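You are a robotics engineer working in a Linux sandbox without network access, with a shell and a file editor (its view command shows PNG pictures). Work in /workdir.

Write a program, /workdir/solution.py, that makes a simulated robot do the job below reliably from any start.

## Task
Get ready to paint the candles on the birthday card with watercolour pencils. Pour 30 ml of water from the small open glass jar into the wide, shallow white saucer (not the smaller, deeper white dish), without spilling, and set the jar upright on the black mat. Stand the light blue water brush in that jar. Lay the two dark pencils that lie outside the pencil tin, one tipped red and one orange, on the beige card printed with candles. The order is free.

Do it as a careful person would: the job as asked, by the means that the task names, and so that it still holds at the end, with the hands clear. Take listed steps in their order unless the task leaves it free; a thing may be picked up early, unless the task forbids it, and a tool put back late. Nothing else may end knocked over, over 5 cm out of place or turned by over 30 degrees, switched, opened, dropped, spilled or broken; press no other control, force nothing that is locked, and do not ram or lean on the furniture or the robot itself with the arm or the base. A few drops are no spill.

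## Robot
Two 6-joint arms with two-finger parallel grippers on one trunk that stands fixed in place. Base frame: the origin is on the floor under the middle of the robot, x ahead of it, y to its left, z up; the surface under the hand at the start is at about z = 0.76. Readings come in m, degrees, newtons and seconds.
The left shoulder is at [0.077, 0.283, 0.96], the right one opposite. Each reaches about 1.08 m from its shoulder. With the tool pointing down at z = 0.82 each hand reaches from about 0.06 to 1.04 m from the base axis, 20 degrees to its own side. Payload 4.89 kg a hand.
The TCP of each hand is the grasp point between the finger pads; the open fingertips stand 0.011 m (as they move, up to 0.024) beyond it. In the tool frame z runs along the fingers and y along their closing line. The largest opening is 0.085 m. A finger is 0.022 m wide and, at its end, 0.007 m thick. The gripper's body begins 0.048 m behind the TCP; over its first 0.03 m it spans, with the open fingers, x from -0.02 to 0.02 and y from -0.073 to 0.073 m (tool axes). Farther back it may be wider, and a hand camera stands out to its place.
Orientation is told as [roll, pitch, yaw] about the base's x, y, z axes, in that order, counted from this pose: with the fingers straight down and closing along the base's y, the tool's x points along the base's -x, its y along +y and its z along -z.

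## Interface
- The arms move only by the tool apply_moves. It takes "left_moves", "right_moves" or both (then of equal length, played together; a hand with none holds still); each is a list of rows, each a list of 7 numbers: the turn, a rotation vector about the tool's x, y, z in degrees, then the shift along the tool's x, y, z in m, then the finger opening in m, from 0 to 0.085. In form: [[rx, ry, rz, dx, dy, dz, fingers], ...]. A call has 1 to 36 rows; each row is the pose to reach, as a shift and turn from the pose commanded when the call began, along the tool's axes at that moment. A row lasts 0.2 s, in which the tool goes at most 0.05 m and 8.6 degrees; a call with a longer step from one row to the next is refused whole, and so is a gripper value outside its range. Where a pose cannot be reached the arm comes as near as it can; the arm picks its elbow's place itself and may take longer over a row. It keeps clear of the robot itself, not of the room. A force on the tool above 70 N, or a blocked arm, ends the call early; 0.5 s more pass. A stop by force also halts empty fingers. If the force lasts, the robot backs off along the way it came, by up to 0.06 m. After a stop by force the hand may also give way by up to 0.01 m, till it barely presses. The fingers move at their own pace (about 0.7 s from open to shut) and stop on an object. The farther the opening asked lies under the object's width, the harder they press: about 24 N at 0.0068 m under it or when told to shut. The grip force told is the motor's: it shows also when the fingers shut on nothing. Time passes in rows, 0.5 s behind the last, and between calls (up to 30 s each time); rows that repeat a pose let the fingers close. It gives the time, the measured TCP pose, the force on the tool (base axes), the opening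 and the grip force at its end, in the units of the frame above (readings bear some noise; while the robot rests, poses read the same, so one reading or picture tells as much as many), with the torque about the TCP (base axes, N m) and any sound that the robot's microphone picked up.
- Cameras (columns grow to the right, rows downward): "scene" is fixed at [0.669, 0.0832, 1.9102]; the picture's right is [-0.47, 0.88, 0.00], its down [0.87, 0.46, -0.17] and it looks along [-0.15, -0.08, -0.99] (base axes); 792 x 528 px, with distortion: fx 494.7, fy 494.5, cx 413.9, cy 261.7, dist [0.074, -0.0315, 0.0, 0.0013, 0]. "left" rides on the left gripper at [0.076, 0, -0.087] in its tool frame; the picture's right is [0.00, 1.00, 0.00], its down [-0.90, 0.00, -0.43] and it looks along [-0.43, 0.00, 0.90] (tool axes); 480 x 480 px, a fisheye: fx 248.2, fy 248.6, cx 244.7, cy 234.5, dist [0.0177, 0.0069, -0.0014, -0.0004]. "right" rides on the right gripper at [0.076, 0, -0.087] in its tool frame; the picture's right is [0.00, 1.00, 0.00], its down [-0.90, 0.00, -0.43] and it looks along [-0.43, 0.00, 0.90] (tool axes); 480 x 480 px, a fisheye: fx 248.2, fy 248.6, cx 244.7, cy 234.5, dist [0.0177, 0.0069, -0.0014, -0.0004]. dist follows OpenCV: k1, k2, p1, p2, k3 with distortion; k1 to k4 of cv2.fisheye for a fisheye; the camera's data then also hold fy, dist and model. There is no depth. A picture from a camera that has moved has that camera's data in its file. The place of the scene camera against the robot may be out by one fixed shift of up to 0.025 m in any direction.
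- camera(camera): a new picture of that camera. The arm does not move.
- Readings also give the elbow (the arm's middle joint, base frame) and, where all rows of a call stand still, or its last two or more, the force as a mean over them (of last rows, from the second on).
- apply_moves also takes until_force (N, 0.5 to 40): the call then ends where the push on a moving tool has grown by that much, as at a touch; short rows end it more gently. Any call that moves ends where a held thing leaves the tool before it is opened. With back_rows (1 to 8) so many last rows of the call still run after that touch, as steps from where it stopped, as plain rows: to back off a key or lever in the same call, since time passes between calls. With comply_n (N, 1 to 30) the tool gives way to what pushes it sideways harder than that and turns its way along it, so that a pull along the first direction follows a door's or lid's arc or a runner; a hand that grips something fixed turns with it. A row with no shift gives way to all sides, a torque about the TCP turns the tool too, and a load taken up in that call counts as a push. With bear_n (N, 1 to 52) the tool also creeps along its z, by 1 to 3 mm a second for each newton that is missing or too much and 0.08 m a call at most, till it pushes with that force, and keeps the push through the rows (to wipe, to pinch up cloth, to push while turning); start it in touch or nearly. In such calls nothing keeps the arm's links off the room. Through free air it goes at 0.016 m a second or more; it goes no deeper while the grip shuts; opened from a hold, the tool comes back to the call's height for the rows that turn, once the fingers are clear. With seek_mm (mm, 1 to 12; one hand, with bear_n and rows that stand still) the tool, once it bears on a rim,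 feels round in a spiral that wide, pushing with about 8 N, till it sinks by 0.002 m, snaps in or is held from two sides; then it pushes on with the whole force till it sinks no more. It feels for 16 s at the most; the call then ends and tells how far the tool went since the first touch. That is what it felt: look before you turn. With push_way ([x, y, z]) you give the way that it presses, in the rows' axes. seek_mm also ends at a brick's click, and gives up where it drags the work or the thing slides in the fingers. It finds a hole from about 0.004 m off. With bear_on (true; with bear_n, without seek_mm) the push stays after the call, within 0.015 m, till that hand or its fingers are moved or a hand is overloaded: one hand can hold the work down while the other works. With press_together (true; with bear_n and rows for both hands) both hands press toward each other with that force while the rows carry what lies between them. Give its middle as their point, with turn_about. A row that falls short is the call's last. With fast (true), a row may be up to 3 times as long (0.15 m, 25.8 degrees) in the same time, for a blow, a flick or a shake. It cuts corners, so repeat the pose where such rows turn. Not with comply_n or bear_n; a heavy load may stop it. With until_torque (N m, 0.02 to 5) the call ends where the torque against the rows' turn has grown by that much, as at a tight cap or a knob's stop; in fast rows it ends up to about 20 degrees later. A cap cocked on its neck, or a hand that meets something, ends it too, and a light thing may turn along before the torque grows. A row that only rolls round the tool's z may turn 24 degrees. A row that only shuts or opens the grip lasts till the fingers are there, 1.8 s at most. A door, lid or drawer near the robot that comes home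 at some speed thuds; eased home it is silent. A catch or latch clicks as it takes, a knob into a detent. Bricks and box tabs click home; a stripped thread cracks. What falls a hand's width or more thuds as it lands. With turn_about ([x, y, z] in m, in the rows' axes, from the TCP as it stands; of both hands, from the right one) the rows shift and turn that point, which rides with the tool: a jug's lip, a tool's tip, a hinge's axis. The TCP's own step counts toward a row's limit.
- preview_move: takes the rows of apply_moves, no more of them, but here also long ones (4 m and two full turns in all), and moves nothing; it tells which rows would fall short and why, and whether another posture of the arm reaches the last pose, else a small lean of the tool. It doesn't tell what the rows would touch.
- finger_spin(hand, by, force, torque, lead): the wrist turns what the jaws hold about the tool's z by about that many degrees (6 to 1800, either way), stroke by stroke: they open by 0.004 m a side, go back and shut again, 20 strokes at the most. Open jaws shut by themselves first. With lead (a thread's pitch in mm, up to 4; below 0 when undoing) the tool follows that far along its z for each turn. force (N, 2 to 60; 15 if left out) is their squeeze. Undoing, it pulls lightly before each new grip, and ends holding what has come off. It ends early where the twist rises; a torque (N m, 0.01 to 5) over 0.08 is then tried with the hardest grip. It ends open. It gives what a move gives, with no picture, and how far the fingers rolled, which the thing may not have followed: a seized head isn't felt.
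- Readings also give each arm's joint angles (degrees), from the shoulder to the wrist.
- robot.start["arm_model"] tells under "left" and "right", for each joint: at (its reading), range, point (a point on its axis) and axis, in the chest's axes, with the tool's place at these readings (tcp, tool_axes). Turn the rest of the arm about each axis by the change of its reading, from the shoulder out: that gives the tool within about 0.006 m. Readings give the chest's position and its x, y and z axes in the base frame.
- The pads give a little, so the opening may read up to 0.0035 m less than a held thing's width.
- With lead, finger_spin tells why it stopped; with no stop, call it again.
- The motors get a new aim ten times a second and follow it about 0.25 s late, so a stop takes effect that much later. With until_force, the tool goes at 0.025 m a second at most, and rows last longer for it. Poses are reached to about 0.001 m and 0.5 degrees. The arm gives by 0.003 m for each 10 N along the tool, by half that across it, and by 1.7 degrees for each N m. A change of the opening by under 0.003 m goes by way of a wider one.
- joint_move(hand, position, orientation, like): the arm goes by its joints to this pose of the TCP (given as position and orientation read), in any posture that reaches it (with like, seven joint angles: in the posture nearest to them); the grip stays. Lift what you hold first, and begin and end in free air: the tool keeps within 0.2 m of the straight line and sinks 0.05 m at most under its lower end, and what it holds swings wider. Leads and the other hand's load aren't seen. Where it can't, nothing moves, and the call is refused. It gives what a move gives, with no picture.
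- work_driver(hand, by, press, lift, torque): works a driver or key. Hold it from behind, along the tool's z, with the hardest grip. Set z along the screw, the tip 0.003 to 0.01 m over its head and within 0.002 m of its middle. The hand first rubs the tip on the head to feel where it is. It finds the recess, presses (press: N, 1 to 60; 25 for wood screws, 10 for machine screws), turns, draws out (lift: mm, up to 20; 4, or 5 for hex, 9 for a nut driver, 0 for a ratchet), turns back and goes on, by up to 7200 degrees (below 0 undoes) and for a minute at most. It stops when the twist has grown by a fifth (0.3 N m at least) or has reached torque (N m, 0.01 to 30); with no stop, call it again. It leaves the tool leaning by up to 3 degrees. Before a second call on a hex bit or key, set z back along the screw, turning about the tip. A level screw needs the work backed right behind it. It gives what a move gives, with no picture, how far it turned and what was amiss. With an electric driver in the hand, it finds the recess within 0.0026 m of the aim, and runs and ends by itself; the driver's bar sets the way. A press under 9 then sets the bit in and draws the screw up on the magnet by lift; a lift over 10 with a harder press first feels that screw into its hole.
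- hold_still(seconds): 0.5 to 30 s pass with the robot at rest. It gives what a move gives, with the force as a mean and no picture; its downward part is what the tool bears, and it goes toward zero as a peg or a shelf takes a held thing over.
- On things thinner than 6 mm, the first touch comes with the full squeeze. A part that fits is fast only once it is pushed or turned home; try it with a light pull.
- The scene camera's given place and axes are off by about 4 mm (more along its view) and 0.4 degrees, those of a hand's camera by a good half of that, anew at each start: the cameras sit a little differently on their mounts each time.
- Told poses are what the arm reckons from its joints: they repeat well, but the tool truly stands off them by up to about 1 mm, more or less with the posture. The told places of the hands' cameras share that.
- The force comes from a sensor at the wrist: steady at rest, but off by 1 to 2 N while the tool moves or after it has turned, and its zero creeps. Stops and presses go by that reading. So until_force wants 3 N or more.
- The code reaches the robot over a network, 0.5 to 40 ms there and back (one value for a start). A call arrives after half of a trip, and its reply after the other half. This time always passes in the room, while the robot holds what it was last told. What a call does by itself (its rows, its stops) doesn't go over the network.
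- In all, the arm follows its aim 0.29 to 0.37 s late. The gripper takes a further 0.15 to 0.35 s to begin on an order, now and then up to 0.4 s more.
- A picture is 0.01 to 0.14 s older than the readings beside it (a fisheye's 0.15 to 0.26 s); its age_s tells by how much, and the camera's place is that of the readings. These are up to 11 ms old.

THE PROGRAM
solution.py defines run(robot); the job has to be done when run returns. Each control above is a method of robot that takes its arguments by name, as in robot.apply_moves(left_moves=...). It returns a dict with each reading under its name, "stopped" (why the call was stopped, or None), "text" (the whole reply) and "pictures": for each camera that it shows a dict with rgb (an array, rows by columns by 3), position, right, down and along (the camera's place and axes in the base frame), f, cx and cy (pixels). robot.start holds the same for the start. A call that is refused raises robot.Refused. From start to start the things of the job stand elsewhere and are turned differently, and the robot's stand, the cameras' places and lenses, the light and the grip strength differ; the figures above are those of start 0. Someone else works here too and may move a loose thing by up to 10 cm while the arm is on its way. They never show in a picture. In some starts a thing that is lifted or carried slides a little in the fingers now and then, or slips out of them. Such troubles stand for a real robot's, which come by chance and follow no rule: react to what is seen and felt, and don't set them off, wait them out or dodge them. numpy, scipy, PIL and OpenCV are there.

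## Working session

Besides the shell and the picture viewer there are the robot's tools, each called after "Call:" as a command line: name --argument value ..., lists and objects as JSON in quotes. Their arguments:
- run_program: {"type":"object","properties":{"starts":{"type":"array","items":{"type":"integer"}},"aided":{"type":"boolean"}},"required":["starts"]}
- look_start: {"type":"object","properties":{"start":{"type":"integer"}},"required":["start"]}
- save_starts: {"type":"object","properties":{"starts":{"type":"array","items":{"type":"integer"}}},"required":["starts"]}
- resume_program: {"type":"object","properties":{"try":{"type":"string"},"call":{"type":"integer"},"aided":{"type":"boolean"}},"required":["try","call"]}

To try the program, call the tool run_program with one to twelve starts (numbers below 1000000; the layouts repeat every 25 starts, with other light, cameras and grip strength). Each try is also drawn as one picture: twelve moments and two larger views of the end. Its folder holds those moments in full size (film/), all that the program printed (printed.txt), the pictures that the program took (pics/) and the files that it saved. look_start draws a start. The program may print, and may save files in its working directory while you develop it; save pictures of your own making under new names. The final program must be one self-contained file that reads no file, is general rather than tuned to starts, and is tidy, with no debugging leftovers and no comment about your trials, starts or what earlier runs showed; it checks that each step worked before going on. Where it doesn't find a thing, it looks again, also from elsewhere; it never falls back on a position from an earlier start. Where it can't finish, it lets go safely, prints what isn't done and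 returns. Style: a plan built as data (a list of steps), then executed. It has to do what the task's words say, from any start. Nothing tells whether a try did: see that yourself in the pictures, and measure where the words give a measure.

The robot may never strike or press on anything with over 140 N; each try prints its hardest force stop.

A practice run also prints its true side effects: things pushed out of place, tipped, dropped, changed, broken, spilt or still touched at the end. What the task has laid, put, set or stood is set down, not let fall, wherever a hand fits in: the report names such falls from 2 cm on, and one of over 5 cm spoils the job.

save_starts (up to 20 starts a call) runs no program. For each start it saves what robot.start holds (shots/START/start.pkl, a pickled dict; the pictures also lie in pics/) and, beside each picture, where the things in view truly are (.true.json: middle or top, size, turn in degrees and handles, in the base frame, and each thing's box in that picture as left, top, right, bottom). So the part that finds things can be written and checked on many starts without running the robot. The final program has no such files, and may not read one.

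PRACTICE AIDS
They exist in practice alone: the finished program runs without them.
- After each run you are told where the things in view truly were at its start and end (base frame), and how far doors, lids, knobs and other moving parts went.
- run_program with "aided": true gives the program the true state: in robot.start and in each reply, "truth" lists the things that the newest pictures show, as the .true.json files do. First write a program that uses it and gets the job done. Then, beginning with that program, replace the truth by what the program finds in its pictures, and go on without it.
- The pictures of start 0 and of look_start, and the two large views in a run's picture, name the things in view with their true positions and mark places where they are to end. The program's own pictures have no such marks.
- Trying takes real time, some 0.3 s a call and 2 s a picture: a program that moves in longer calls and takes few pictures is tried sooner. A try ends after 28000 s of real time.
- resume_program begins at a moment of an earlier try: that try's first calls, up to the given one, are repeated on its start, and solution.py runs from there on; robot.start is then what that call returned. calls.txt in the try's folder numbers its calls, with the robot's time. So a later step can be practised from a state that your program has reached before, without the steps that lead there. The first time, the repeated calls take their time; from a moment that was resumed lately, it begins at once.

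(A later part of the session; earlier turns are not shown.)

```bash
cd /workdir && sed -n 480,930p solution.py
```

```text
        axes = Rotation.from_euler("YX", np.column_stack([-pitch, roll]), degrees=True).as_matrix()
        return np.column_stack([eye[0] + ahead, y, eye[2] - below]), axes

    def feet(fits):
        rims, axes = placed(fits)
        return Rotation.from_euler("Y", fits[:, 3:4], degrees=True).apply(rims - axes @ NEAR_RIM)

    def score(fits, some=slice(None)):
        rims, axes = placed(fits)
        points = (view.tcp + rims @ hand.T)[:, None] + shape[some] @ (hand @ axes).transpose(0, 2, 1)
        return view.read(lines, points) @ weights[some] / np.abs(weights[some]).sum()

    def best_of(fits, count):
        scores = np.concatenate([score(part, slice(0, None, 3)) for part in np.array_split(fits, 30)])
        steps = [0.001, 0.15, 0.0005, float(may_swing), 1]
        return max((refine(score, start, steps, 3) for start in fits[np.argsort(-scores)[:count]]),
                   key=lambda found: found[1])

    def pitches(reach, step):
        return guess.pitch + (np.arange(-reach, reach + 1, step) if may_swing else np.zeros(1))

    x, y, z = turn(0, -guess.pitch) @ (guess.foot + NEAR_RIM) - eye
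    fit, match = best_of(grid(np.hypot(x, z) + np.arange(-3, 4) * 0.0015, bearing([x, -z]) + np.arange(-9, 10) * 0.3,
                              y + eye[1] + np.arange(-2, 3) * 0.001, pitches(2, 1), [guess.roll]), 4)
    if match < 0.6:
        fits = grid(np.arange(0.05, 0.12, 0.002), np.arange(28, 68, 0.35), [0], pitches(14, 2), [guess.roll])
        between_fingers = np.all(np.abs(feet(fits) - [0, 0, -0.042]) < 0.025, axis=1)
        far_fit, far_match = best_of(fits[between_fingers], 25)
        if far_match > max(match + 0.03, 0.49):
            fit, match = far_fit, far_match
    return Seat(feet(fit[None])[0], fit[3], fit[4]), match


def saucer_past_jar(view, jar, area):
    """Finds the saucer by what the held, upright jar leaves in sight of its rim."""
    view.hide(rings([(0.031, 0), (0.038, 0.008), (0.039, JAR_HEIGHT + 0.002)], np.arange(0, 360, 10)) + jar.at)
    return distinct(find_saucer(view, area, least=0.3), area, floor=0.78)


def pool_radius(view, saucer):
    """The radius of the bluish pool in the saucer; 0 if there is none."""
    circle = rings([(1, 0)], np.arange(0, 360, 3))

    def score(pools):
        middles = np.column_stack([pools[:, :2], np.full(len(pools), TABLE_Z + 0.0115)])[:, None]
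        water, china = (view.sample(middles + circle * (pools[:, 2, None, None] + side)) for side in (-0.001, 0.001))
        return np.tanh((china.warmth + china.redness - water.warmth - water.redness) / 0.15).mean(-1)

    pools = spots(around(saucer.at, 0.003), 0.001, np.arange(0.03, 0.05, 0.001))
    pool, match = refine(score, pools[np.argmax(score(pools))], [0.0005] * 3)
    return pool[2] if match > 0.25 else 0.0


# ------------------------------------------------------------------------------------------ arms

OPEN = 0.085
FINGERTIP = 0.024           # how far nearly shut fingertips stand beyond the TCP
TRAVEL_Z = 0.93             # an empty hand crosses the work area above this height


class Arm:
    """One arm with its gripper and camera, moved through poses in the base frame."""

    HAND, WRIST, SIDESTEP, SPAN = 0.242, 0.1, 0.134, 0.813

    def __init__(self, robot, side):
        self.robot, self.side = robot, side
        self.sign = 1 if side == "left" else -1
        self.base = np.add(robot.start["chest position"], robot.start["arm_model"][side]["point"][0])
        self.rest = Pose(np.array([0.38, 0.52 * self.sign, 1.06]), 0.0, 0.0)
        self.reading = robot.start
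        self.opening = OPEN
        self.pose = Pose(None, 0.0, 0.0)
        self.missed = []        # poses that turned out to be out of reach
        self.camera_offset, self.white_balance = np.zeros(3), np.ones(3)
        self._adopt_reading(1.0)

    @property
    def gap(self):
        return self.reading[self.side + "_finger_gap"]

    @property
    def fingertips(self):
        return self.pose.at + FINGERTIP * self.axes[:, 2]

    def measured(self):
        angles = self.reading[self.side + "_orientation"]
        axes = Rotation.from_euler("xyz", angles, degrees=True).as_matrix() @ TOOL_DOWN
        return np.array(self.reading[self.side + "_position"]), axes

    def _adopt_reading(self, share):
        """Rows count from the commanded pose; draws the record of it toward the measured one."""
        at, axes = self.measured()
        if share == 1.0:
            self.at, self.axes = at, axes
            yaw = self.pose.yaw + wrap(bearing(axes[:, 1]) - 90 - self.pose.yaw)
            self.pose = Pose(at, yaw, bearing([-axes[2, 2], axes[2, 0]]))
        else:
            error = Rotation.from_matrix(axes @ self.axes.T).as_rotvec()
            self.axes = Rotation.from_rotvec(share * error).as_matrix() @ self.axes
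            self.at = self.at + share * (at - self.at)

    def facing(self, xy):
        """The yaw at which the hand points along the arm when it is over xy."""
        way = np.subtract(xy[:2], self.base[:2])
        sidestep = min(1.0, self.SIDESTEP / np.linalg.norm(way))
        return bearing(way) + self.sign * np.degrees(np.arcsin(sidestep))

    def strain(self, *poses):
        """How awkward the worst of these poses is: about 0 to 1, infinite if out of reach."""
        worst = 0.0
        for pose in poses:
            up = turn(pose.yaw, pose.pitch)[:, 2]
            wrist = pose.at + self.HAND * up
            facing = self.facing(wrist)
            across = point(heading(facing + 90), 0)
            link = np.cross(across, up)
            forearm_end = wrist - self.WRIST * link / np.linalg.norm(link)
            way = forearm_end - self.base
            stretch = np.linalg.norm(way - across * (way @ across))
            ahead = way[:2] @ heading(facing)
            roll = abs(pose.yaw - facing)
            if stretch > self.SPAN or ahead < 0.1 or roll > 160 or forearm_end[2] < TABLE_Z + 0.125:
                return np.inf
            other_arm = distance(wrist[:2], self.base[:2] * [1, -1])
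            misses = sum(distance(pose.at, miss.at) < 0.15 and distance(pose[1:], miss[1:]) < 12
                         for miss in self.missed)
            worst = max(worst, (stretch - 0.78) / 0.033, (0.25 - ahead) / 0.15, (roll - 110) / 50,
                        (0.36 - other_arm) / 0.04, 5 * misses)
        return worst

    def follow(self, poses, opening=None, **options):
        """Goes through the poses, one a row. Returns why it stopped early, or None."""
        self.opening = self.opening if opening is None else opening
        calls = -(-len(poses) // 36)
        for part in np.array_split(np.arange(len(poses)), calls):
            rows = []
            for index in part:
                pose = poses[index]
                axes = turn(pose.yaw, pose.pitch) @ TOOL_DOWN
                spin = Rotation.from_matrix(self.axes.T @ axes).as_rotvec(degrees=True)
                rows.append(np.r_[spin, self.axes.T @ (pose.at - self.at), self.opening].tolist())
            self.reading = self.robot.apply_moves(**{self.side + "_moves": rows}, **options)
            self.pose, self.at, self.axes = pose, pose.at, axes
            if self.reading["stopped"]:
                self._adopt_reading(1.0)
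                return self.reading["stopped"]
            if any("out of reach" in key for key in self.reading):
                self._adopt_reading(1.0)
                if distance(self.at, pose.at) > 0.004:
                    self.missed.append(poses[-1])
                    return "out of reach"
            elif distance(self.measured()[0], pose.at) > 0.012:
                self._adopt_reading(1.0)
                return "off its way"
            elif pose.at[2] > TABLE_Z + 0.04:
                self._adopt_reading(0.3)
        return None

    def line(self, goal, pace, spin, ease=True):
        """Rows from here to goal, of at most pace metres and spin degrees each."""
        start = self.pose
        steps = max(distance(start.at, goal.at) / pace,
                    np.hypot(goal.yaw - start.yaw, goal.pitch - start.pitch) / spin)
        count = max(1, int(np.ceil(steps * (np.pi / 2 if ease else 1))))
        shares = np.arange(1, count + 1) / count
        if ease:
            shares = (1 - np.cos(np.pi * shares)) / 2
        return [between(start, goal, share) for share in shares]

    def move(self, goal, opening=None, pace=0.046, spin=8.0):
        stopped = self.follow(self.line(goal, pace, spin), opening)
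        if stopped:
            raise Trouble(f"the {self.side} hand did not get there: {stopped}")

    def feel(self, goal, force=5.0, pace=0.003):
        """Creeps toward goal. Returns True if something was touched on the way."""
        return bool(self.follow(self.line(goal, pace, 3.0, ease=False), until_force=force))

    def grip(self, opening):
        self.follow([self.pose], opening)
        return self.gap

    def travel(self, goal):
        """Takes the empty hand to goal, over the top of whatever stands between."""
        if distance(self.pose.at[:2], goal.at[:2]) > 0.06 or abs(self.pose.yaw - goal.yaw) > 30:
            for end in (self.pose, goal):
                if end.at[2] < TRAVEL_Z - 0.005:
                    self.move(self.within_reach(end._replace(at=point(end.at, TRAVEL_Z))))
        self.move(goal, OPEN)

    def within_reach(self, pose):
        """The pose itself, or one shifted along the arm as far as it takes to reach it."""
        inward = point(-heading(self.facing(pose.at)), 0)
        options = [pose._replace(at=pose.at + way * shift * inward)
                   for shift in np.arange(0, 0.2, 0.01) for way in (1, -1)]
        return next((option for option in options if self.strain(option) < np.inf), pose)

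    def park(self):
        if distance(self.pose.at, self.rest.at) > 0.01:
            self.travel(self.rest)

    def look(self):
        return View(self.robot.camera(camera=self.side)["pictures"][self.side], self)


# ------------------------------------------------------------------------------------- the table

WORK_AREA = [(0.15, 1.15), (-0.55, 0.75)]
MAT_AREA = [(0.55, 1.1), (-0.1, 0.45)]      # where the middle of the mat may be
LOOKOUTS = {"left": [(0.62, 0.18, 1.14, -20), (0.80, 0.18, 1.06, -25), (0.47, 0.36, 1.10, 0)],
            "right": [(0.62, -0.13, 1.14, -20), (0.80, -0.05, 1.06, -25), (0.47, -0.1, 1.10, 0)]}
LOOKOUT_SHIFTS = [(0, 0, 0), (-0.05, -0.1, -0.06), (0.05, 0.1, -0.06)]
HAND_SIZE = (0.044, 0.135)                  # of a pinching hand, up to the height of the jar
HEAD_SIZE, HEAD_AHEAD = (0.14, 0.15), -0.03  # of hand and camera higher up, and where their middle is


def inside(xy, sheet, size, margin=0.0):
    """Whether xy lies on a rectangular sheet, at least margin from its edges."""
    offset = point(xy[:2] - sheet.at, 0) @ turn(sheet.angle)
    return bool(np.all(np.abs(offset[:2]) < np.divide(size, 2) - margin))


def clearance(place, middle, angle, size):
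    """How far a place lies outside a rectangle; either may be given many at a time."""
    (x, y), (cos, sin) = np.moveaxis(place[..., :2] - middle[..., :2], -1, 0), heading(angle)
    along, across = np.abs(cos * x + sin * y), np.abs(cos * y - sin * x)
    return np.hypot(np.maximum(along - size[0] / 2, 0), np.maximum(across - size[1] / 2, 0))


def ahead_of(place, angle, by):
    return place[..., :2] + by * np.moveaxis(heading(angle), 0, -1)


def cheapest(options, what):
    """Of (cost, choice) pairs, the choice that costs least."""
    cost, choice = min(options, key=lambda option: option[0], default=(np.inf, None))
    if cost == np.inf:
        raise Trouble(f"no way to {what}")
    return choice


class Known(dict):
    """The latest sighting of each thing."""

    def __missing__(self, name):
        raise Trouble(f"the {name} is not to be found")


class Desk:
    """The two arms, and what they have seen of the table and done to it."""

    def __init__(self, robot):
        self.robot = robot
        self.arms = [Arm(robot, "left"), Arm(robot, "right")]
        self.known = Known()
        self.surveys = 0
        self.mat_points = None      # a grid on the mat ...
        self.bare = False           # ... and which of its points have been seen bare
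        self.spots = []             # clear places on the mat for the jar, the best first
        self.hold = None            # a JarHold while the jar is in a hand
        self.lug_yaws = []          # yaws of a hand at which it met the jar's wire lugs ...
        self.clear_yaws = []        # ... and at which it did not
        self.kept = JAR_ML          # ml left in the jar by the farthest tilt so far
        self.poured = 0.0           # ml seen in the saucer
        self.lean = None            # heading of the bristles while the brush stands in the jar
        self.pencils = []           # other sightings of loose pencils
        self.left_at = []           # about where pencils have left the fingers
        self.blocked = []           # where the fingers met something on their way down
        self.laid = []              # the pencils seen on the card

    def use(self, arm):
        for other in self.arms:
            if other is not arm:
                other.park()
        return arm

    def survey(self):
        """Looks over the whole table, each time from somewhat different places."""
        views = []
        for arm in self.arms:
            for *at, pitch in LOOKOUTS[arm.side]:
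                pose = Pose(np.add(at, LOOKOUT_SHIFTS[self.surveys % len(LOOKOUT_SHIFTS)]), 0.0, pitch)
                self.use(arm).travel(arm.within_reach(pose))
                views.append(arm.look())
            if not self.surveys:
                arm.camera_offset, arm.white_balance = camera_shift(views[-3:-1]), colour_gains(views[-3])
                for view in views[-3:]:
                    view.calibrate(arm)
        self.surveys += 1
        if "mat" not in self.known and not self.sight("mat", views, MAT_AREA):
            return
        on_mat = [(middle - size / 2, middle + size / 2) for middle, size in zip(self.known["mat"].at, MAT_SIZE)]
        for name in ("card", "jar", "brush"):
            self.sight(name, views, on_mat) or self.sight(name, views, WORK_AREA)
        self.sight("saucer", views, WORK_AREA)
        self.pencils = [pencil for view in views for pencil in self.loose_pencils(view, WORK_AREA)]
        self.known.pop("pencil", None)
        self.mat_points, bare, self.known["tin"] = map_mat(views[0], self.known["mat"])
        self.bare = self.bare | bare
        self.choose_spots()
        self.next_pencil()

    def choose_spots(self):
        """Ranks places for the jar: roomy, near the saucer, and clear of a hand at brush or pencil."""
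        places = self.mat_points[::3, ::3].reshape(-1, 2)
        room = MAT_CELL * ndimage.distance_transform_edt(np.pad(self.bare, 1))[1:-1:3, 1:-1:3].ravel()
        cost = places[:, 0] + 0.3 * np.linalg.norm(places - self.known.get("saucer", self.known["mat"]).at, axis=1)
        if "card" in self.known:
            room = np.minimum(room, clearance(places, self.known["card"].at, self.known["card"].angle, CARD_SIZE))
        rods = [(pencil, PENCIL_LENGTH, 0.0) for pencil in [self.known.get("pencil"), *self.pencils]]
        for rod, length, hold in rods + [(self.known.get("brush"), BRUSH_LENGTH, BRUSH_HOLD - BRUSH_LENGTH / 2)]:
            if rod:
                room = np.minimum(room, clearance(places, rod.at, rod.angle, (length, 0)))
                elbow_room = clearance(places, ahead_of(rod.at, rod.angle, hold), rod.angle, HAND_SIZE)
                cost += (1.0 if hold else 0.03) * ramp(elbow_room, 0.06, 0.045)
        cost -= 4 * np.minimum(room, 0.062)
        self.spots = []
        for index in np.argsort(cost):
            if room[index] > 0.05 and all(distance(places[index], spot) > 0.02 for spot in self.spots):
                self.spots.append(places[index])

    def sight(self, name, views, area=None):
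        """Looks for a thing in pictures, by default near its last place. Returns it, or None."""
        finder = {"mat": find_mat, "card": find_card, "saucer": find_saucer, "brush": find_brush,
                  "jar": find_jar if area else partial(find_jar, floor=0.17), "pencil": self.loose_pencils}[name]
        last = self.known.pop(name, None)
        found = [thing for view in views for thing in finder(view, area or around(last.at, 0.12))]
        if found:
            found.sort(key=lambda thing: -thing.score)
            best = [thing for thing in found if thing.score > 0.8 * found[0].score]
            self.known[name] = found[0] if area else min(best, key=lambda thing: distance(thing.at, last.at))
        return self.known.get(name)

    def crowds_spot(self, pencil):
        return any(distance(pencil.at, spot) < 0.14 for spot in self.spots[:1])

    def next_pencil(self):
        """Turns to another pencil from the last survey: one by the jar's spot, else the likeliest."""
        self.known.pop("pencil", None)
        if self.pencils:
            best = self.known["pencil"] = max(self.pencils, key=lambda pencil: self.crowds_spot(pencil) + pencil.score)
            self.pencils = [pencil for pencil in self.pencils if distance(pencil.at, best.at) > 0.02]

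    def loose_pencils(self, view, area):
        """A pencil shows poorly on the dark mat, so a faint sighting counts where one has been left."""
        def credible(pencil):
            return pencil.score > 0.8 or any(
                distance(pencil.at, left.at) < 0.1 and abs(wrap(pencil.angle - left.angle, 180)) < 25
                for left in self.left_at)

        return [pencil for pencil in find_pencils(view, area) if credible(pencil) and not self.on_card(pencil)]

    def on_card(self, pencil):
        ends = [pencil.at + way * PENCIL_LENGTH / 2 * heading(pencil.angle) for way in (1, -1)]
        return "card" in self.known and all(inside(end, self.known["card"], CARD_SIZE) for end in ends)

    def surface(self, xy):
        return MAT_Z if inside(xy, self.where("mat"), MAT_SIZE, -0.015) else TABLE_Z

    def where(self, name):
        """The thing as last seen; if it is lost, the table is searched for it."""
        for _ in LOOKOUT_SHIFTS:
            if name not in self.known:
                self.survey()
        return self.known[name]

    def look_at(self, xy, height=TRAVEL_Z, swing=0):
        """Takes a hand over xy and returns its picture."""
        options = []
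        for arm, pitch, back in product(self.arms, (-25, -10), np.arange(0, 0.3, 0.02)):
            yaw = arm.facing(xy) + swing
            pose = Pose(point(xy - back * heading(yaw), height), yaw, pitch)
            detour = distance(arm.pose.at, pose.at) + (distance(arm.pose.at, arm.rest.at) < 0.01) * 0.3
            options.append((0.3 * arm.strain(pose) + 10 * back + (pitch + 25) / 50 + detour, (arm, pose)))
        arm, pose = cheapest(options, "look there")
        self.use(arm).travel(pose)
        return arm.look()

    def inspect(self, name, height=TRAVEL_Z):
        """Looks at a thing from close by, wherever it is now. Returns it and the picture."""
        for swing in (0, 30, -30):
            view = self.look_at(self.where(name).at, height, swing)
            if self.sight(name, [view]):
                return self.known[name], view
        raise Trouble(f"the {name} cannot be made out from close by")

    def approach(self, name, plan, heights):
        """Brings a hand down over a thing in stages and aims anew from a picture at each.
        plan(sighting) gives the arm and its grasp. Returns them."""
        for _ in range(4):
            thing = self.where(name)
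            arm, grasp = plan(thing)
            for height in heights:
                self.use(arm).travel(arm.within_reach(raised(grasp, height)))
                last, thing = thing, self.sight(name, [arm.look()])
                if not thing or distance(thing.at, last.at) > 0.012 or abs(wrap(thing.angle - last.angle, 180)) > 10:
                    break
                grasp = Pose(grasp.at + point(thing.at - last.at, 0), grasp.yaw + wrap(thing.angle - last.angle, 180),
                             grasp.pitch)
            else:
                return arm, grasp
        raise Trouble(f"the {name} is never where it was last seen")


# --------------------------------------------------------------------------------------- the jar

POUR_ML, POUR_TOLERANCE = 30.0, 3.0
JAR_ML = 70.0               # what the jar is taken to hold until the saucer tells otherwise
JAR_KEEPS = [(24, 59), (30.5, 55), (40, 49.7), (47, 45.7), (72, 32)]      # ml, the tilt that leaves them in
SAUCER_HOLDS = [(0.032, 0), (0.0408, 23.5), (0.043, 30), (0.047, 41)]   # the pool's radius, ml
JAR_GRIP = 0.022            # height of the TCP over the jar's foot, about that of its centre of mass
JAR_HOVER = 0.053           # from the grasp up to where the fingers are clear of the rim
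JAR_CARRY_Z = MAT_Z + 0.023
POUR_PITCH = -25            # of the hand on the upright jar; its camera then sees into the mouth
STEEPEST_PITCH = -44


class JarHold:
    """The jar in a hand. A jar's Pose is that of the middle of its foot, with its tilt as the pitch."""

    def __init__(self, arm, firm):
        self.arm, self.grasp = arm, arm.pose
        self.firm = firm            # whether the jar sits well enough to pour with
        self.seat = Seat(np.array([0, 0, MAT_Z - arm.pose.at[2]]), arm.pose.pitch, 0.0)

    @property
    def pose(self):
        hand = self.arm.pose
        tilt = hand.pitch - self.seat.pitch
        return Pose(hand.at + turn(hand.yaw, tilt) @ self.seat.foot, hand.yaw, tilt)

    def hand(self, jar):
        return jar_hand(jar, self.seat.pitch, self.seat.foot)

    def move(self, jar, pace=0.02, spin=5.0):
        """Takes the jar to a pose, then looks how it sits in the fingers. Returns the picture."""
        self.arm.move(self.hand(jar), pace=pace, spin=spin)
        return self.check()

    def check(self):
        if self.arm.gap < 0.06:
            raise Trouble("the jar has slipped out of the fingers")
        view = self.arm.look()
        rim_in_sight = self.seat.pitch > POUR_PITCH - 7
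        seat, match = jar_in_hand(view, self.seat, may_swing=rim_in_sight)
        if match < 0.45:        # it has probably slid down to its rim, unless the view is poor anyway
            seat = self.seat._replace(foot=point(self.seat.foot, -0.048)) if rim_in_sight else self.seat
        slid, swung = distance(seat.foot, self.seat.foot), abs(seat.pitch - self.seat.pitch)
        if slid > 0.003 or swung > 0.8:
            self.seat = between(self.seat, seat, 1.0 if slid > 0.005 or swung > 2 else 0.5)
```

```bash
cd /workdir && sed -n 930,1382p solution.py
```

```text
            self.seat = between(self.seat, seat, 1.0 if slid > 0.005 or swung > 2 else 0.5)
        self.firm &= distance(seat.foot, [0, 0, -JAR_GRIP]) < 0.012 and -7 < seat.pitch - POUR_PITCH < 10
        return view

    def carry(self, xy, yaw):
        """Carries the jar upright and low, in short legs. Returns the last picture."""
        goal = Pose(point(xy, JAR_CARRY_Z), yaw, 0.0)
        for _ in range(50):
            jar = self.pose
            if jar.at[2] < JAR_CARRY_Z - 0.004 or abs(jar.pitch) > 4:
                self.move(Pose(point(jar.at, JAR_CARRY_Z), jar.yaw, 0.0), pace=0.008, spin=3)
                continue
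            legs = np.ceil(max(distance(jar.at, goal.at) / 0.045, abs(jar.yaw - yaw) / 25, 1))
            view = self.move(between(jar, goal, 1 / legs)._replace(pitch=0.0))
            if distance(self.pose.at, goal.at) < 0.005:
                return view
        raise Trouble("the jar does not stay put in the fingers")


def jar_hand(jar, pitch, foot=(0, 0, -JAR_GRIP)):
    return Pose(jar.at - turn(jar.yaw, jar.pitch) @ foot, jar.yaw, max(pitch + jar.pitch, STEEPEST_PITCH - 1))


def pouring(saucer, yaw, tilt):
    """The jar's pose with its lip over the saucer's middle and its foot just clear of the rim."""
    lip = point(saucer, JAR_CARRY_Z + JAR_HEIGHT * np.cos(np.radians(tilt)))
    return Pose(lip - turn(yaw, tilt) @ [JAR_RADIUS, 0, JAR_HEIGHT], yaw, tilt)


def pour_options(arm, saucer):
    yaws = [(abs(swing) / 60, arm.facing(saucer) + swing) for swing in range(-60, 61, 15)]
    return [(cost + arm.strain(*(jar_hand(pouring(saucer, yaw, tilt), POUR_PITCH) for tilt in (0, 30, 58))), yaw)
            for cost, yaw in yaws]


def stand_options(arm, xy, pitch, yaws=range(-60, 61, 5)):
    """Costs of the yaws at which the arm might take or leave an upright jar at xy."""
    grasps = [jar_hand(Pose(point(xy, MAT_Z), yaw, 0), pitch) for yaw in yaws]
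    return [(arm.strain(grasp, raised(grasp, JAR_HOVER)) + abs(grasp.yaw - arm.facing(xy)) / 60, grasp.yaw)
            for grasp in grasps]


def plan_jar_grasp(desk, to_pour, jar):
    """Where no grasp will do to pour with, this is one to fetch the jar nearer with."""
    options = []
    for arm, pitch in product(desk.arms, (POUR_PITCH, -32, -38, STEEPEST_PITCH)):
        spots = [min(stand_options(arm, spot, pitch))[0] + rank / 3 for rank, spot in enumerate(desk.spots[:5])]
        onward = min(spots + [4]) + (POUR_PITCH - pitch) / 20
        if to_pour:
            onward += min(min(pour_options(arm, desk.known["saucer"].at))[0], 6) if pitch == POUR_PITCH else 6
        for cost, yaw in stand_options(arm, jar.at, pitch):
            cost += sum(10 * ramp(abs(wrap(yaw - lug, 180)), 65, 20) for lug in desk.lug_yaws)
            cost += min((ramp(abs(wrap(yaw - clear, 180)), 0, 20) for clear in desk.clear_yaws), default=0)
            options.append((cost + onward, (arm, jar_hand(Pose(point(jar.at, MAT_Z), yaw, 0), pitch))))
    return cheapest(options, "reach the jar")


def take_jar(desk, to_pour):
    """Grips the jar, if possible by its bare glass. Two wire lugs stand out from its neck; they are
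    felt as a touch on the way down or as too wide a grip, and the hand then tries another side."""
    plan = partial(plan_jar_grasp, desk, to_pour)
    for _ in range(4):
        arm, grasp = desk.approach("jar", plan, [0.15, 0.09])
        arm.move(raised(grasp, JAR_HOVER - 0.003))
        touched = arm.feel(grasp)
        if touched:
            arm.move(raised(arm.pose, 0.002))
        if arm.grip(0) < 0.066:
            raise Trouble("the fingers missed the jar")
        clean = not touched and arm.gap < 2 * JAR_RADIUS + 0.002
        (desk.clear_yaws if clean else desk.lug_yaws).append(grasp.yaw)
        other_side = plan(desk.known["jar"])[1].yaw
        if clean or any(abs(wrap(other_side - lug, 180)) < 30 for lug in desk.lug_yaws):
            desk.hold = JarHold(arm, firm=clean and grasp.pitch == POUR_PITCH)
            return
        release(arm, OPEN, JAR_HOVER)
    raise Trouble("the fingers meet the jar's lugs from every side")


def set_jar_down(desk):
    """Stands the jar on a clear spot of the mat or, failing that, back where it was taken from."""
    desk.choose_spots()
    if not desk.hold:
        take_jar(desk, to_pour=False)
    hold, arm, taken = desk.hold, desk.hold.arm, []
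    for spot in [*desk.spots, hold.grasp.at[:2]]:
        cost, yaw = min(stand_options(arm, spot, hold.seat.pitch))
        if cost == np.inf or any(distance(spot, other) < 0.08 for other in taken):
            continue
        hold.carry(spot, yaw)
        arm.feel(arm.pose._replace(at=point(arm.pose.at, MAT_Z + JAR_GRIP - 0.005)), pace=0.002)
        if hold.pose.at[2] < MAT_Z + 0.006 or not hold.firm:
            release_jar(desk)
            return
        taken.append(spot)
    raise Trouble("no spot on the mat is clear for the jar")


def release_jar(desk):
    hold, desk.hold = desk.hold, None
    swing = hold.arm.pose.yaw - hold.grasp.yaw
    desk.lug_yaws, desk.clear_yaws = ([yaw + swing for yaw in yaws] for yaws in (desk.lug_yaws, desk.clear_yaws))
    desk.known["jar"] = Sighting(hold.pose.at[:2], 0.0, 0.0)
    release(hold.arm, OPEN, JAR_HOVER)


def tip_jar(desk, saucer, yaw):
    """Tips the jar, ever more slowly, to the tilt at which it keeps all but the missing water."""
    hold, (amounts, tilts) = desk.hold, np.transpose(JAR_KEEPS)
    water = desk.kept + desk.poured if desk.poured else JAR_ML
    target = np.interp(water - POUR_ML, amounts, tilts)
    for _ in range(14):
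        missing = target - hold.pose.pitch
        if missing < 0.6 or not hold.firm:
            break
        stride = missing if missing < 6 else min(missing / 2, 15)
        hold.move(pouring(saucer, yaw, hold.pose.pitch + stride), pace=0.005, spin=stride / 8)
        if stride == missing and hold.pose.pitch < target + 1:
            desk.robot.hold_still(seconds=3)
            hold.check()
        desk.kept = min(desk.kept, np.interp(-hold.pose.pitch, -tilts, amounts))
    for tilt, spin in zip(hold.pose.pitch * np.array([0.9, 0.65, 0.33, 0]), (1, 2, 3, 3)):
        hold.move(pouring(saucer, yaw, tilt), pace=0.005, spin=spin)


def pour_water(desk):
    desk.where("saucer")
    take_jar(desk, to_pour=True)
    hold = desk.hold
    for _ in range(3):
        saucer = desk.known["saucer"]
        cost, yaw = min(pour_options(hold.arm, saucer.at))
        if cost == np.inf or not hold.firm:
            break
        view = hold.carry(saucer.at - 0.01 * heading(yaw), yaw)
        seen = saucer_past_jar(view, hold.pose, around(saucer.at, 0.12))
        if not seen:
            break
        desk.known["saucer"] = seen[0]
        if distance(seen[0].at, saucer.at) < 0.009:
            tip_jar(desk, saucer.at, yaw)
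            break
    set_jar_down(desk)


def water_is_poured(desk):
    saucer, view = desk.inspect("saucer")
    desk.poured = np.interp(pool_radius(view, saucer), *np.transpose(SAUCER_HOLDS))
    return desk.poured > POUR_ML - POUR_TOLERANCE


def jar_is_on_mat(desk):
    jar, _ = desk.inspect("jar")
    card, _ = desk.inspect("card", height=0.96)
    return inside(jar.at, desk.known["mat"], MAT_SIZE, JAR_RADIUS) and not inside(jar.at, card, CARD_SIZE, -JAR_RADIUS)


# ----------------------------------------------------------------------------- brush and pencils

BRUSH_LIFT = 0.065          # clears the jar
BRUSH_SLOPE = 40            # of the brush as it rests on the jar's floor and rim
BRUSH_JUT = 0.092           # from the jar's axis to the bristles of the brush in it
BRUSH_GIRTH = 0.015         # of its barrel between the fingers
BRUSH_SEAT = 0.0195         # from the TCP to the axis of the held brush
PENCIL_LIFT = 0.036         # clears all that lies on the table but the jar
LANES = (0.02, -0.02, 0.045, -0.045)    # for pencils, beside the card's middle line; the best first


def fingertips_at(tips):
    """The hand's pose when the lowest edges of its nearly shut fingertips are at this pose."""
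    lift = 0.011 * abs(np.sin(np.radians(tips.pitch)))
    return tips._replace(at=tips.at + [0, 0, lift] + FINGERTIP * turn(tips.yaw, tips.pitch)[:, 2])


def brush_room(desk, at, yaw):
    """How far a hand stays from the brush that stands in the jar."""
    if desk.lean is None:
        return np.inf
    parts = [ahead_of(desk.known["jar"].at, desk.lean, out) for out in (BRUSH_JUT / 2, BRUSH_JUT)]
    return np.minimum(*(clearance(part, ahead_of(at, yaw, HEAD_AHEAD), yaw, HEAD_SIZE) for part in parts))


def meets_jar(desk, pose):
    """Whether a hand that is down at the table would touch the jar or the brush in it."""
    knuckles = pose.at + 0.02 * turn(pose.yaw, pose.pitch)[:, 2]
    return (clearance(desk.known["jar"].at, knuckles, pose.yaw, HAND_SIZE) < JAR_RADIUS + 0.01
            or brush_room(desk, knuckles, pose.yaw) < 0.012)


def ensure_held(arm, width):
    if not max(width - 0.004, arm.opening + 0.0015) < arm.gap < width + 0.0025:
        raise Trouble("the fingers do not hold what they should")


def release(arm, opening, rise):
    arm.grip(opening)
    arm.move(arm.within_reach(raised(arm.pose, rise)), pace=0.02)


def pinch(desk, name, plan, width, squeeze, lift):
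    """Picks a thin thing up with the fingertips, after moving the jar aside if that is too close.
    Returns the arm and the pose at which it took hold."""
    for landmark in ("jar", "card"):
        desk.where(landmark)
    arm, grasp = desk.approach(name, partial(plan, desk), [0.13, 0.05])
    if meets_jar(desk, grasp) and desk.lean is None:
        set_jar_down(desk)
        arm, grasp = desk.approach(name, partial(plan, desk), [0.13, 0.05])
    if meets_jar(desk, grasp):
        raise Trouble(f"the jar stands too close to the {name}")
    arm.move(raised(grasp, 0.05), width + 0.016)
    arm.grip(width + 0.016)
    if arm.feel(raised(grasp, 0.003), pace=0.004):
        desk.blocked.append(grasp.at)
        raise Trouble(f"something lies in the way to the {name}")
    arm.move(grasp)
    arm.grip(squeeze)
    ensure_held(arm, width)
    arm.move(raised(grasp, lift), pace=0.015)
    ensure_held(arm, width)
    return arm, grasp


def brush_hand(butt, yaw, slope):
    """The hand's pose that puts the held brush's butt there."""
    return Pose(butt + turn(yaw, -slope) @ [BRUSH_HOLD, 0, BRUSH_SEAT], yaw, -slope)


def brush_way_in(jar, yaw):
    """The hand's poses with the brush over the jar, inside it, and leaning on its floor and rim."""
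    butts = [(-0.011, JAR_HEIGHT + 0.018, BRUSH_SLOPE / 2), (-0.011, JAR_FLOOR + 0.022, BRUSH_SLOPE),
             (-0.0265, JAR_FLOOR + 0.005, BRUSH_SLOPE)]
    return [brush_hand(point(ahead_of(jar.at, yaw, ahead), MAT_Z + up), yaw, slope) for ahead, up, slope in butts]


def lean_options(desk, arm, grasp):
    """Costs of the headings in which the brush could lean out of the jar. It is best not carried
    across the jar, and does not hang over the card."""
    jar, options = desk.known["jar"], []
    for lean in arm.facing(jar.at) + np.arange(-135, 136, 15):
        across_jar = ramp(abs(wrap(lean - bearing(grasp.at[:2] - jar.at))), 30, 150)
        over_card = ramp(abs(wrap(lean - bearing(desk.known["card"].at - jar.at))), 70, 0)
        cost = arm.strain(*brush_way_in(jar, lean)) + abs(lean - grasp.yaw) / 600 + across_jar + over_card
        options.append((cost, lean))
    return options


def plan_brush_grasp(desk, brush):
    butt = point(ahead_of(brush.at, brush.angle, -BRUSH_LENGTH / 2), desk.surface(brush.at) + BRUSH_WIDTH / 2)
    options = []
    for arm, flip in product(desk.arms, (-360, 0, 360)):
        grasp = brush_hand(butt, brush.angle + flip, 0)
        cost = arm.strain(grasp, raised(grasp, BRUSH_LIFT)) + distance(arm.base[:2], brush.at)
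        options.append((cost + min(lean_options(desk, arm, grasp))[0], (arm, grasp)))
    return cheapest(options, "take the brush to the jar")


def stand_brush(desk):
    arm, grasp = pinch(desk, "brush", plan_brush_grasp, BRUSH_GIRTH, 0.007, BRUSH_LIFT)
    del desk.known["brush"]
    for _ in range(3):
        jar, desk.lean = desk.known["jar"], cheapest(lean_options(desk, arm, grasp), "reach the jar")
        over, inside_jar, resting = brush_way_in(jar, desk.lean)
        arm.move(over, pace=0.02)
        ensure_held(arm, BRUSH_GIRTH)
        seen = desk.sight("jar", [arm.look()])
        if not seen:
            break
        if distance(seen.at, jar.at) < 0.006:
            if not arm.feel(inside_jar):
                arm.feel(resting, pace=0.002)
            arm.grip(0.02)
            arm.grip(0.045)
            arm.move(arm.within_reach(arm.pose._replace(at=arm.pose.at - 0.07 * arm.axes[:, 2])), pace=0.02)
            return
    arm.move(raised(grasp, BRUSH_LIFT), pace=0.02)
    raise Trouble("the jar is no longer under the brush")


def brush_is_in_jar(desk):
    jar, view = desk.inspect("jar", height=0.96)
    if not brush_stands_in(view, jar):
        desk.lean = None
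    return desk.lean is not None


def lay_options(desk, arm, grasp, overhang):
    """Costs of the poses at which a pencil could be let go on the card; its middle lies overhang
    ahead of the fingertips."""
    card, options = desk.known["card"], []
    for (rank, aside), flip in product(enumerate(LANES), (-180, 0, 180)):
        lane, yaw = ahead_of(card.at, card.angle + 90, aside), card.angle + flip
        pose = fingertips_at(Pose(point(ahead_of(lane, yaw, -overhang), CARD_Z + 0.0025), yaw, grasp.pitch))
        free = all(abs((lane - other.at) @ heading(other.angle + 90)) > 0.028 for other in desk.laid)
        if free and not meets_jar(desk, pose):
            options.append((rank / 4 + arm.strain(pose, raised(pose, 0.05)) + abs(yaw - grasp.yaw) / 300, pose))
    return options


def plan_pencil_grasp(desk, pencil):
    """Takes the pencil by its middle unless something is in the way there."""
    options, z = [], desk.surface(pencil.at) + 0.0005
    for arm, flip, pitch, overhang in product(desk.arms, (-360, -180, 0, 180, 360), (0, -15, -30),
                                              (0, -0.035, 0.035, -0.065, 0.065)):
        yaw = pencil.angle + flip
        grasp = fingertips_at(Pose(point(ahead_of(pencil.at, yaw, -overhang), z), yaw, pitch))
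        cost = arm.strain(grasp, raised(grasp, 0.05)) + distance(arm.base[:2], pencil.at)
        cost += 50 * abs(overhang) - pitch / 15 + sum(5 for at in desk.blocked if distance(at, grasp.at) < 0.02)
        if cost < np.inf and not meets_jar(desk, grasp):
            options += [(cost + onward, (arm, grasp)) for onward, _ in lay_options(desk, arm, grasp, overhang)]
    return cheapest(options, "take the pencil to the card")


def way_round(desk, arm, goal, overhang):
    """The corners of a short way for a held pencil. It keeps hand and pencil off jar and brush, and
    as far as it can leads over flat ground, where a pencil that slips is easily picked up again."""
    start, end = (np.r_[pose.at[:2], pose.yaw] for pose in (arm.pose, goal))
    scatter = np.random.default_rng(0).uniform(-1, 1, (20000, 4, 3)) * [0.3, 0.3, (end - start)[2] / 3]
    corners = np.linspace(start, end, 4) + scatter * np.array([0, 1, 1, 0])[:, None]
    ways = np.column_stack([np.interp(np.arange(31) / 10, range(4), row) for row in np.eye(4)]) @ corners
    yaws, legs = ways[..., 2], np.linalg.norm(np.gradient(ways * [1, 1, 0.001], axis=1), axis=-1)
    obstacles = [(desk.known["jar"], 0.06, 1000), (desk.known["jar"], 0.12, 20), (desk.known["tin"], 0.12, 40),
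                 (desk.known.get("saucer"), 0.07, 40), (desk.known.get("brush"), 0.08, 100),
                 *((pencil, 0.035, 100) for pencil in desk.laid)]
    toll = 1 + 1000 * np.maximum(0.03 - brush_room(desk, ways, yaws), 0)
    for thing, radius, weight in filter(lambda obstacle: obstacle[0], obstacles):
        gaps = clearance(thing.at, ahead_of(ways, yaws, overhang), yaws, (PENCIL_LENGTH, 0))
        toll = toll + weight * np.maximum(radius - gaps, 0)
    for way in ways[np.argsort((legs * toll).sum(1))[:200]]:
        poses = [Pose(point(place, arm.pose.at[2]), place[2], goal.pitch) for place in way]
        if arm.strain(*poses) < np.inf:
            return poses[10::10]
    raise Trouble("no way to carry the pencil to the card")


def carry_pencil(desk, arm, overhang):
    """Takes the held pencil to the card, wherever that is now, and lowers it."""
    for _ in range(3):
        card, goal = desk.known["card"], cheapest(lay_options(desk, arm, arm.pose, overhang), "reach the card")
        for pose in way_round(desk, arm, goal, overhang):
            arm.move(pose, pace=0.03)
            ensure_held(arm, PENCIL_WIDTH)
        seen = find_card(arm.look(), around(card.at, 0.12), least=0.25)
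        if not seen or distance(seen[0].at, card.at) < 0.012:
            break
        desk.known["card"] = seen[0]
    arm.feel(goal)
    ensure_held(arm, PENCIL_WIDTH)


def lay_pencil(desk):
    arm, grasp = pinch(desk, "pencil", plan_pencil_grasp, PENCIL_WIDTH, 0.0, PENCIL_LIFT)
    overhang = (desk.known["pencil"].at - arm.fingertips[:2]) @ heading(grasp.yaw)
    try:
        carry_pencil(desk, arm, overhang)
    finally:
        desk.known["pencil"] = Sighting(ahead_of(arm.fingertips, arm.pose.yaw, overhang), wrap(arm.pose.yaw), 0.0)
        desk.left_at.append(desk.known["pencil"])
    release(arm, PENCIL_WIDTH + 0.016, 0.04)
    desk.laid.append(desk.known["pencil"])
    desk.next_pencil()


def spot_has_room(desk):
    return "pencil" not in desk.known or not desk.crowds_spot(desk.known["pencil"])


def pencils_on_card(desk):
    card, view = desk.inspect("card", height=0.96)
    desk.laid = [pencil for pencil in find_pencils(view, around(card.at, 0.1))
                 if pencil.score > 0.5 and desk.on_card(pencil)]
    return len(desk.laid)


# -------------------------------------------------------------------------------------- the plan

ATTEMPTS = 6


def make_plan():
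    look = Step("find the mat and a clear spot on it", Desk.survey, lambda desk: bool(desk.spots), [])
    room = Step("begin with any pencil that lies close to that spot", lay_pencil, spot_has_room, [look])
    pour = Step("pour 30 ml of water from the jar into the saucer", pour_water, water_is_poured, [look])
    jar = Step("set the jar upright on the mat", set_jar_down, jar_is_on_mat, [look])
    brush = Step("stand the water brush in the jar", stand_brush, brush_is_in_jar, [jar])
    first = Step("lay one pencil on the card", lay_pencil, lambda desk: pencils_on_card(desk) >= 1, [look])
    both = Step("lay both pencils on the card", lay_pencil, lambda desk: pencils_on_card(desk) >= 2, [first])
    # A step that comes a second time is only checked, unless its work has been disturbed.
    return [look, room, pour, jar, brush, first, both, brush]


def rescue_jar(desk):
    """Rights a jar that is still in the fingers and takes it back to the mat."""
    if desk.hold and desk.hold.arm.grip(0) > 0.06:
        desk.hold.firm = False
        desk.hold.check()
        set_jar_down(desk)


def let_go(desk):
    """Sets down whatever a hand still holds and lifts the open hand clear."""
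    for arm in desk.arms:
        if arm.opening == OPEN:
            continue
        if arm.grip(arm.opening) > arm.opening + 0.003:
            arm.feel(fingertips_at(arm.pose._replace(at=point(arm.fingertips, TABLE_Z))))
            if desk.hold:
                release_jar(desk)
            else:
                release(arm, min(arm.gap + 0.016, OPEN), 0.06)
        else:
            release(arm, arm.opening, 0.06)
        desk.hold = None
        arm.grip(OPEN)


def attempt(desk, work, remedies=(rescue_jar, let_go)):
    """Returns what work(desk) does; after trouble it makes the hands safe and returns None."""
    try:
        return work(desk)
    except (Trouble, desk.robot.Refused) as trouble:
        print(f"Trouble: {trouble}")
    for remedy in remedies:
        attempt(desk, remedy, remedies=())
    return None


def achieve(desk, step):
    """Repeats a step's action until its check passes."""
    for _ in range(ATTEMPTS):
        if attempt(desk, step.check):
            return True
        attempt(desk, step.action)
    return bool(attempt(desk, step.check))


def execute(plan, desk):
    """Works through the plan. Returns the steps that could not be done."""
    undone = []
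    for step in plan:
        if step not in undone and (any(need in undone for need in step.needs) or not achieve(desk, step)):
            undone.append(step)
    return undone


def run(robot):
    desk = Desk(robot)
    undone = execute(make_plan(), desk)
    attempt(desk, lambda desk: desk.use(None))
    for step in undone:
        print(f"Not done: {step.goal}")
    if not undone:
        print(f"Done; about {desk.poured:.0f} ml poured.")
```

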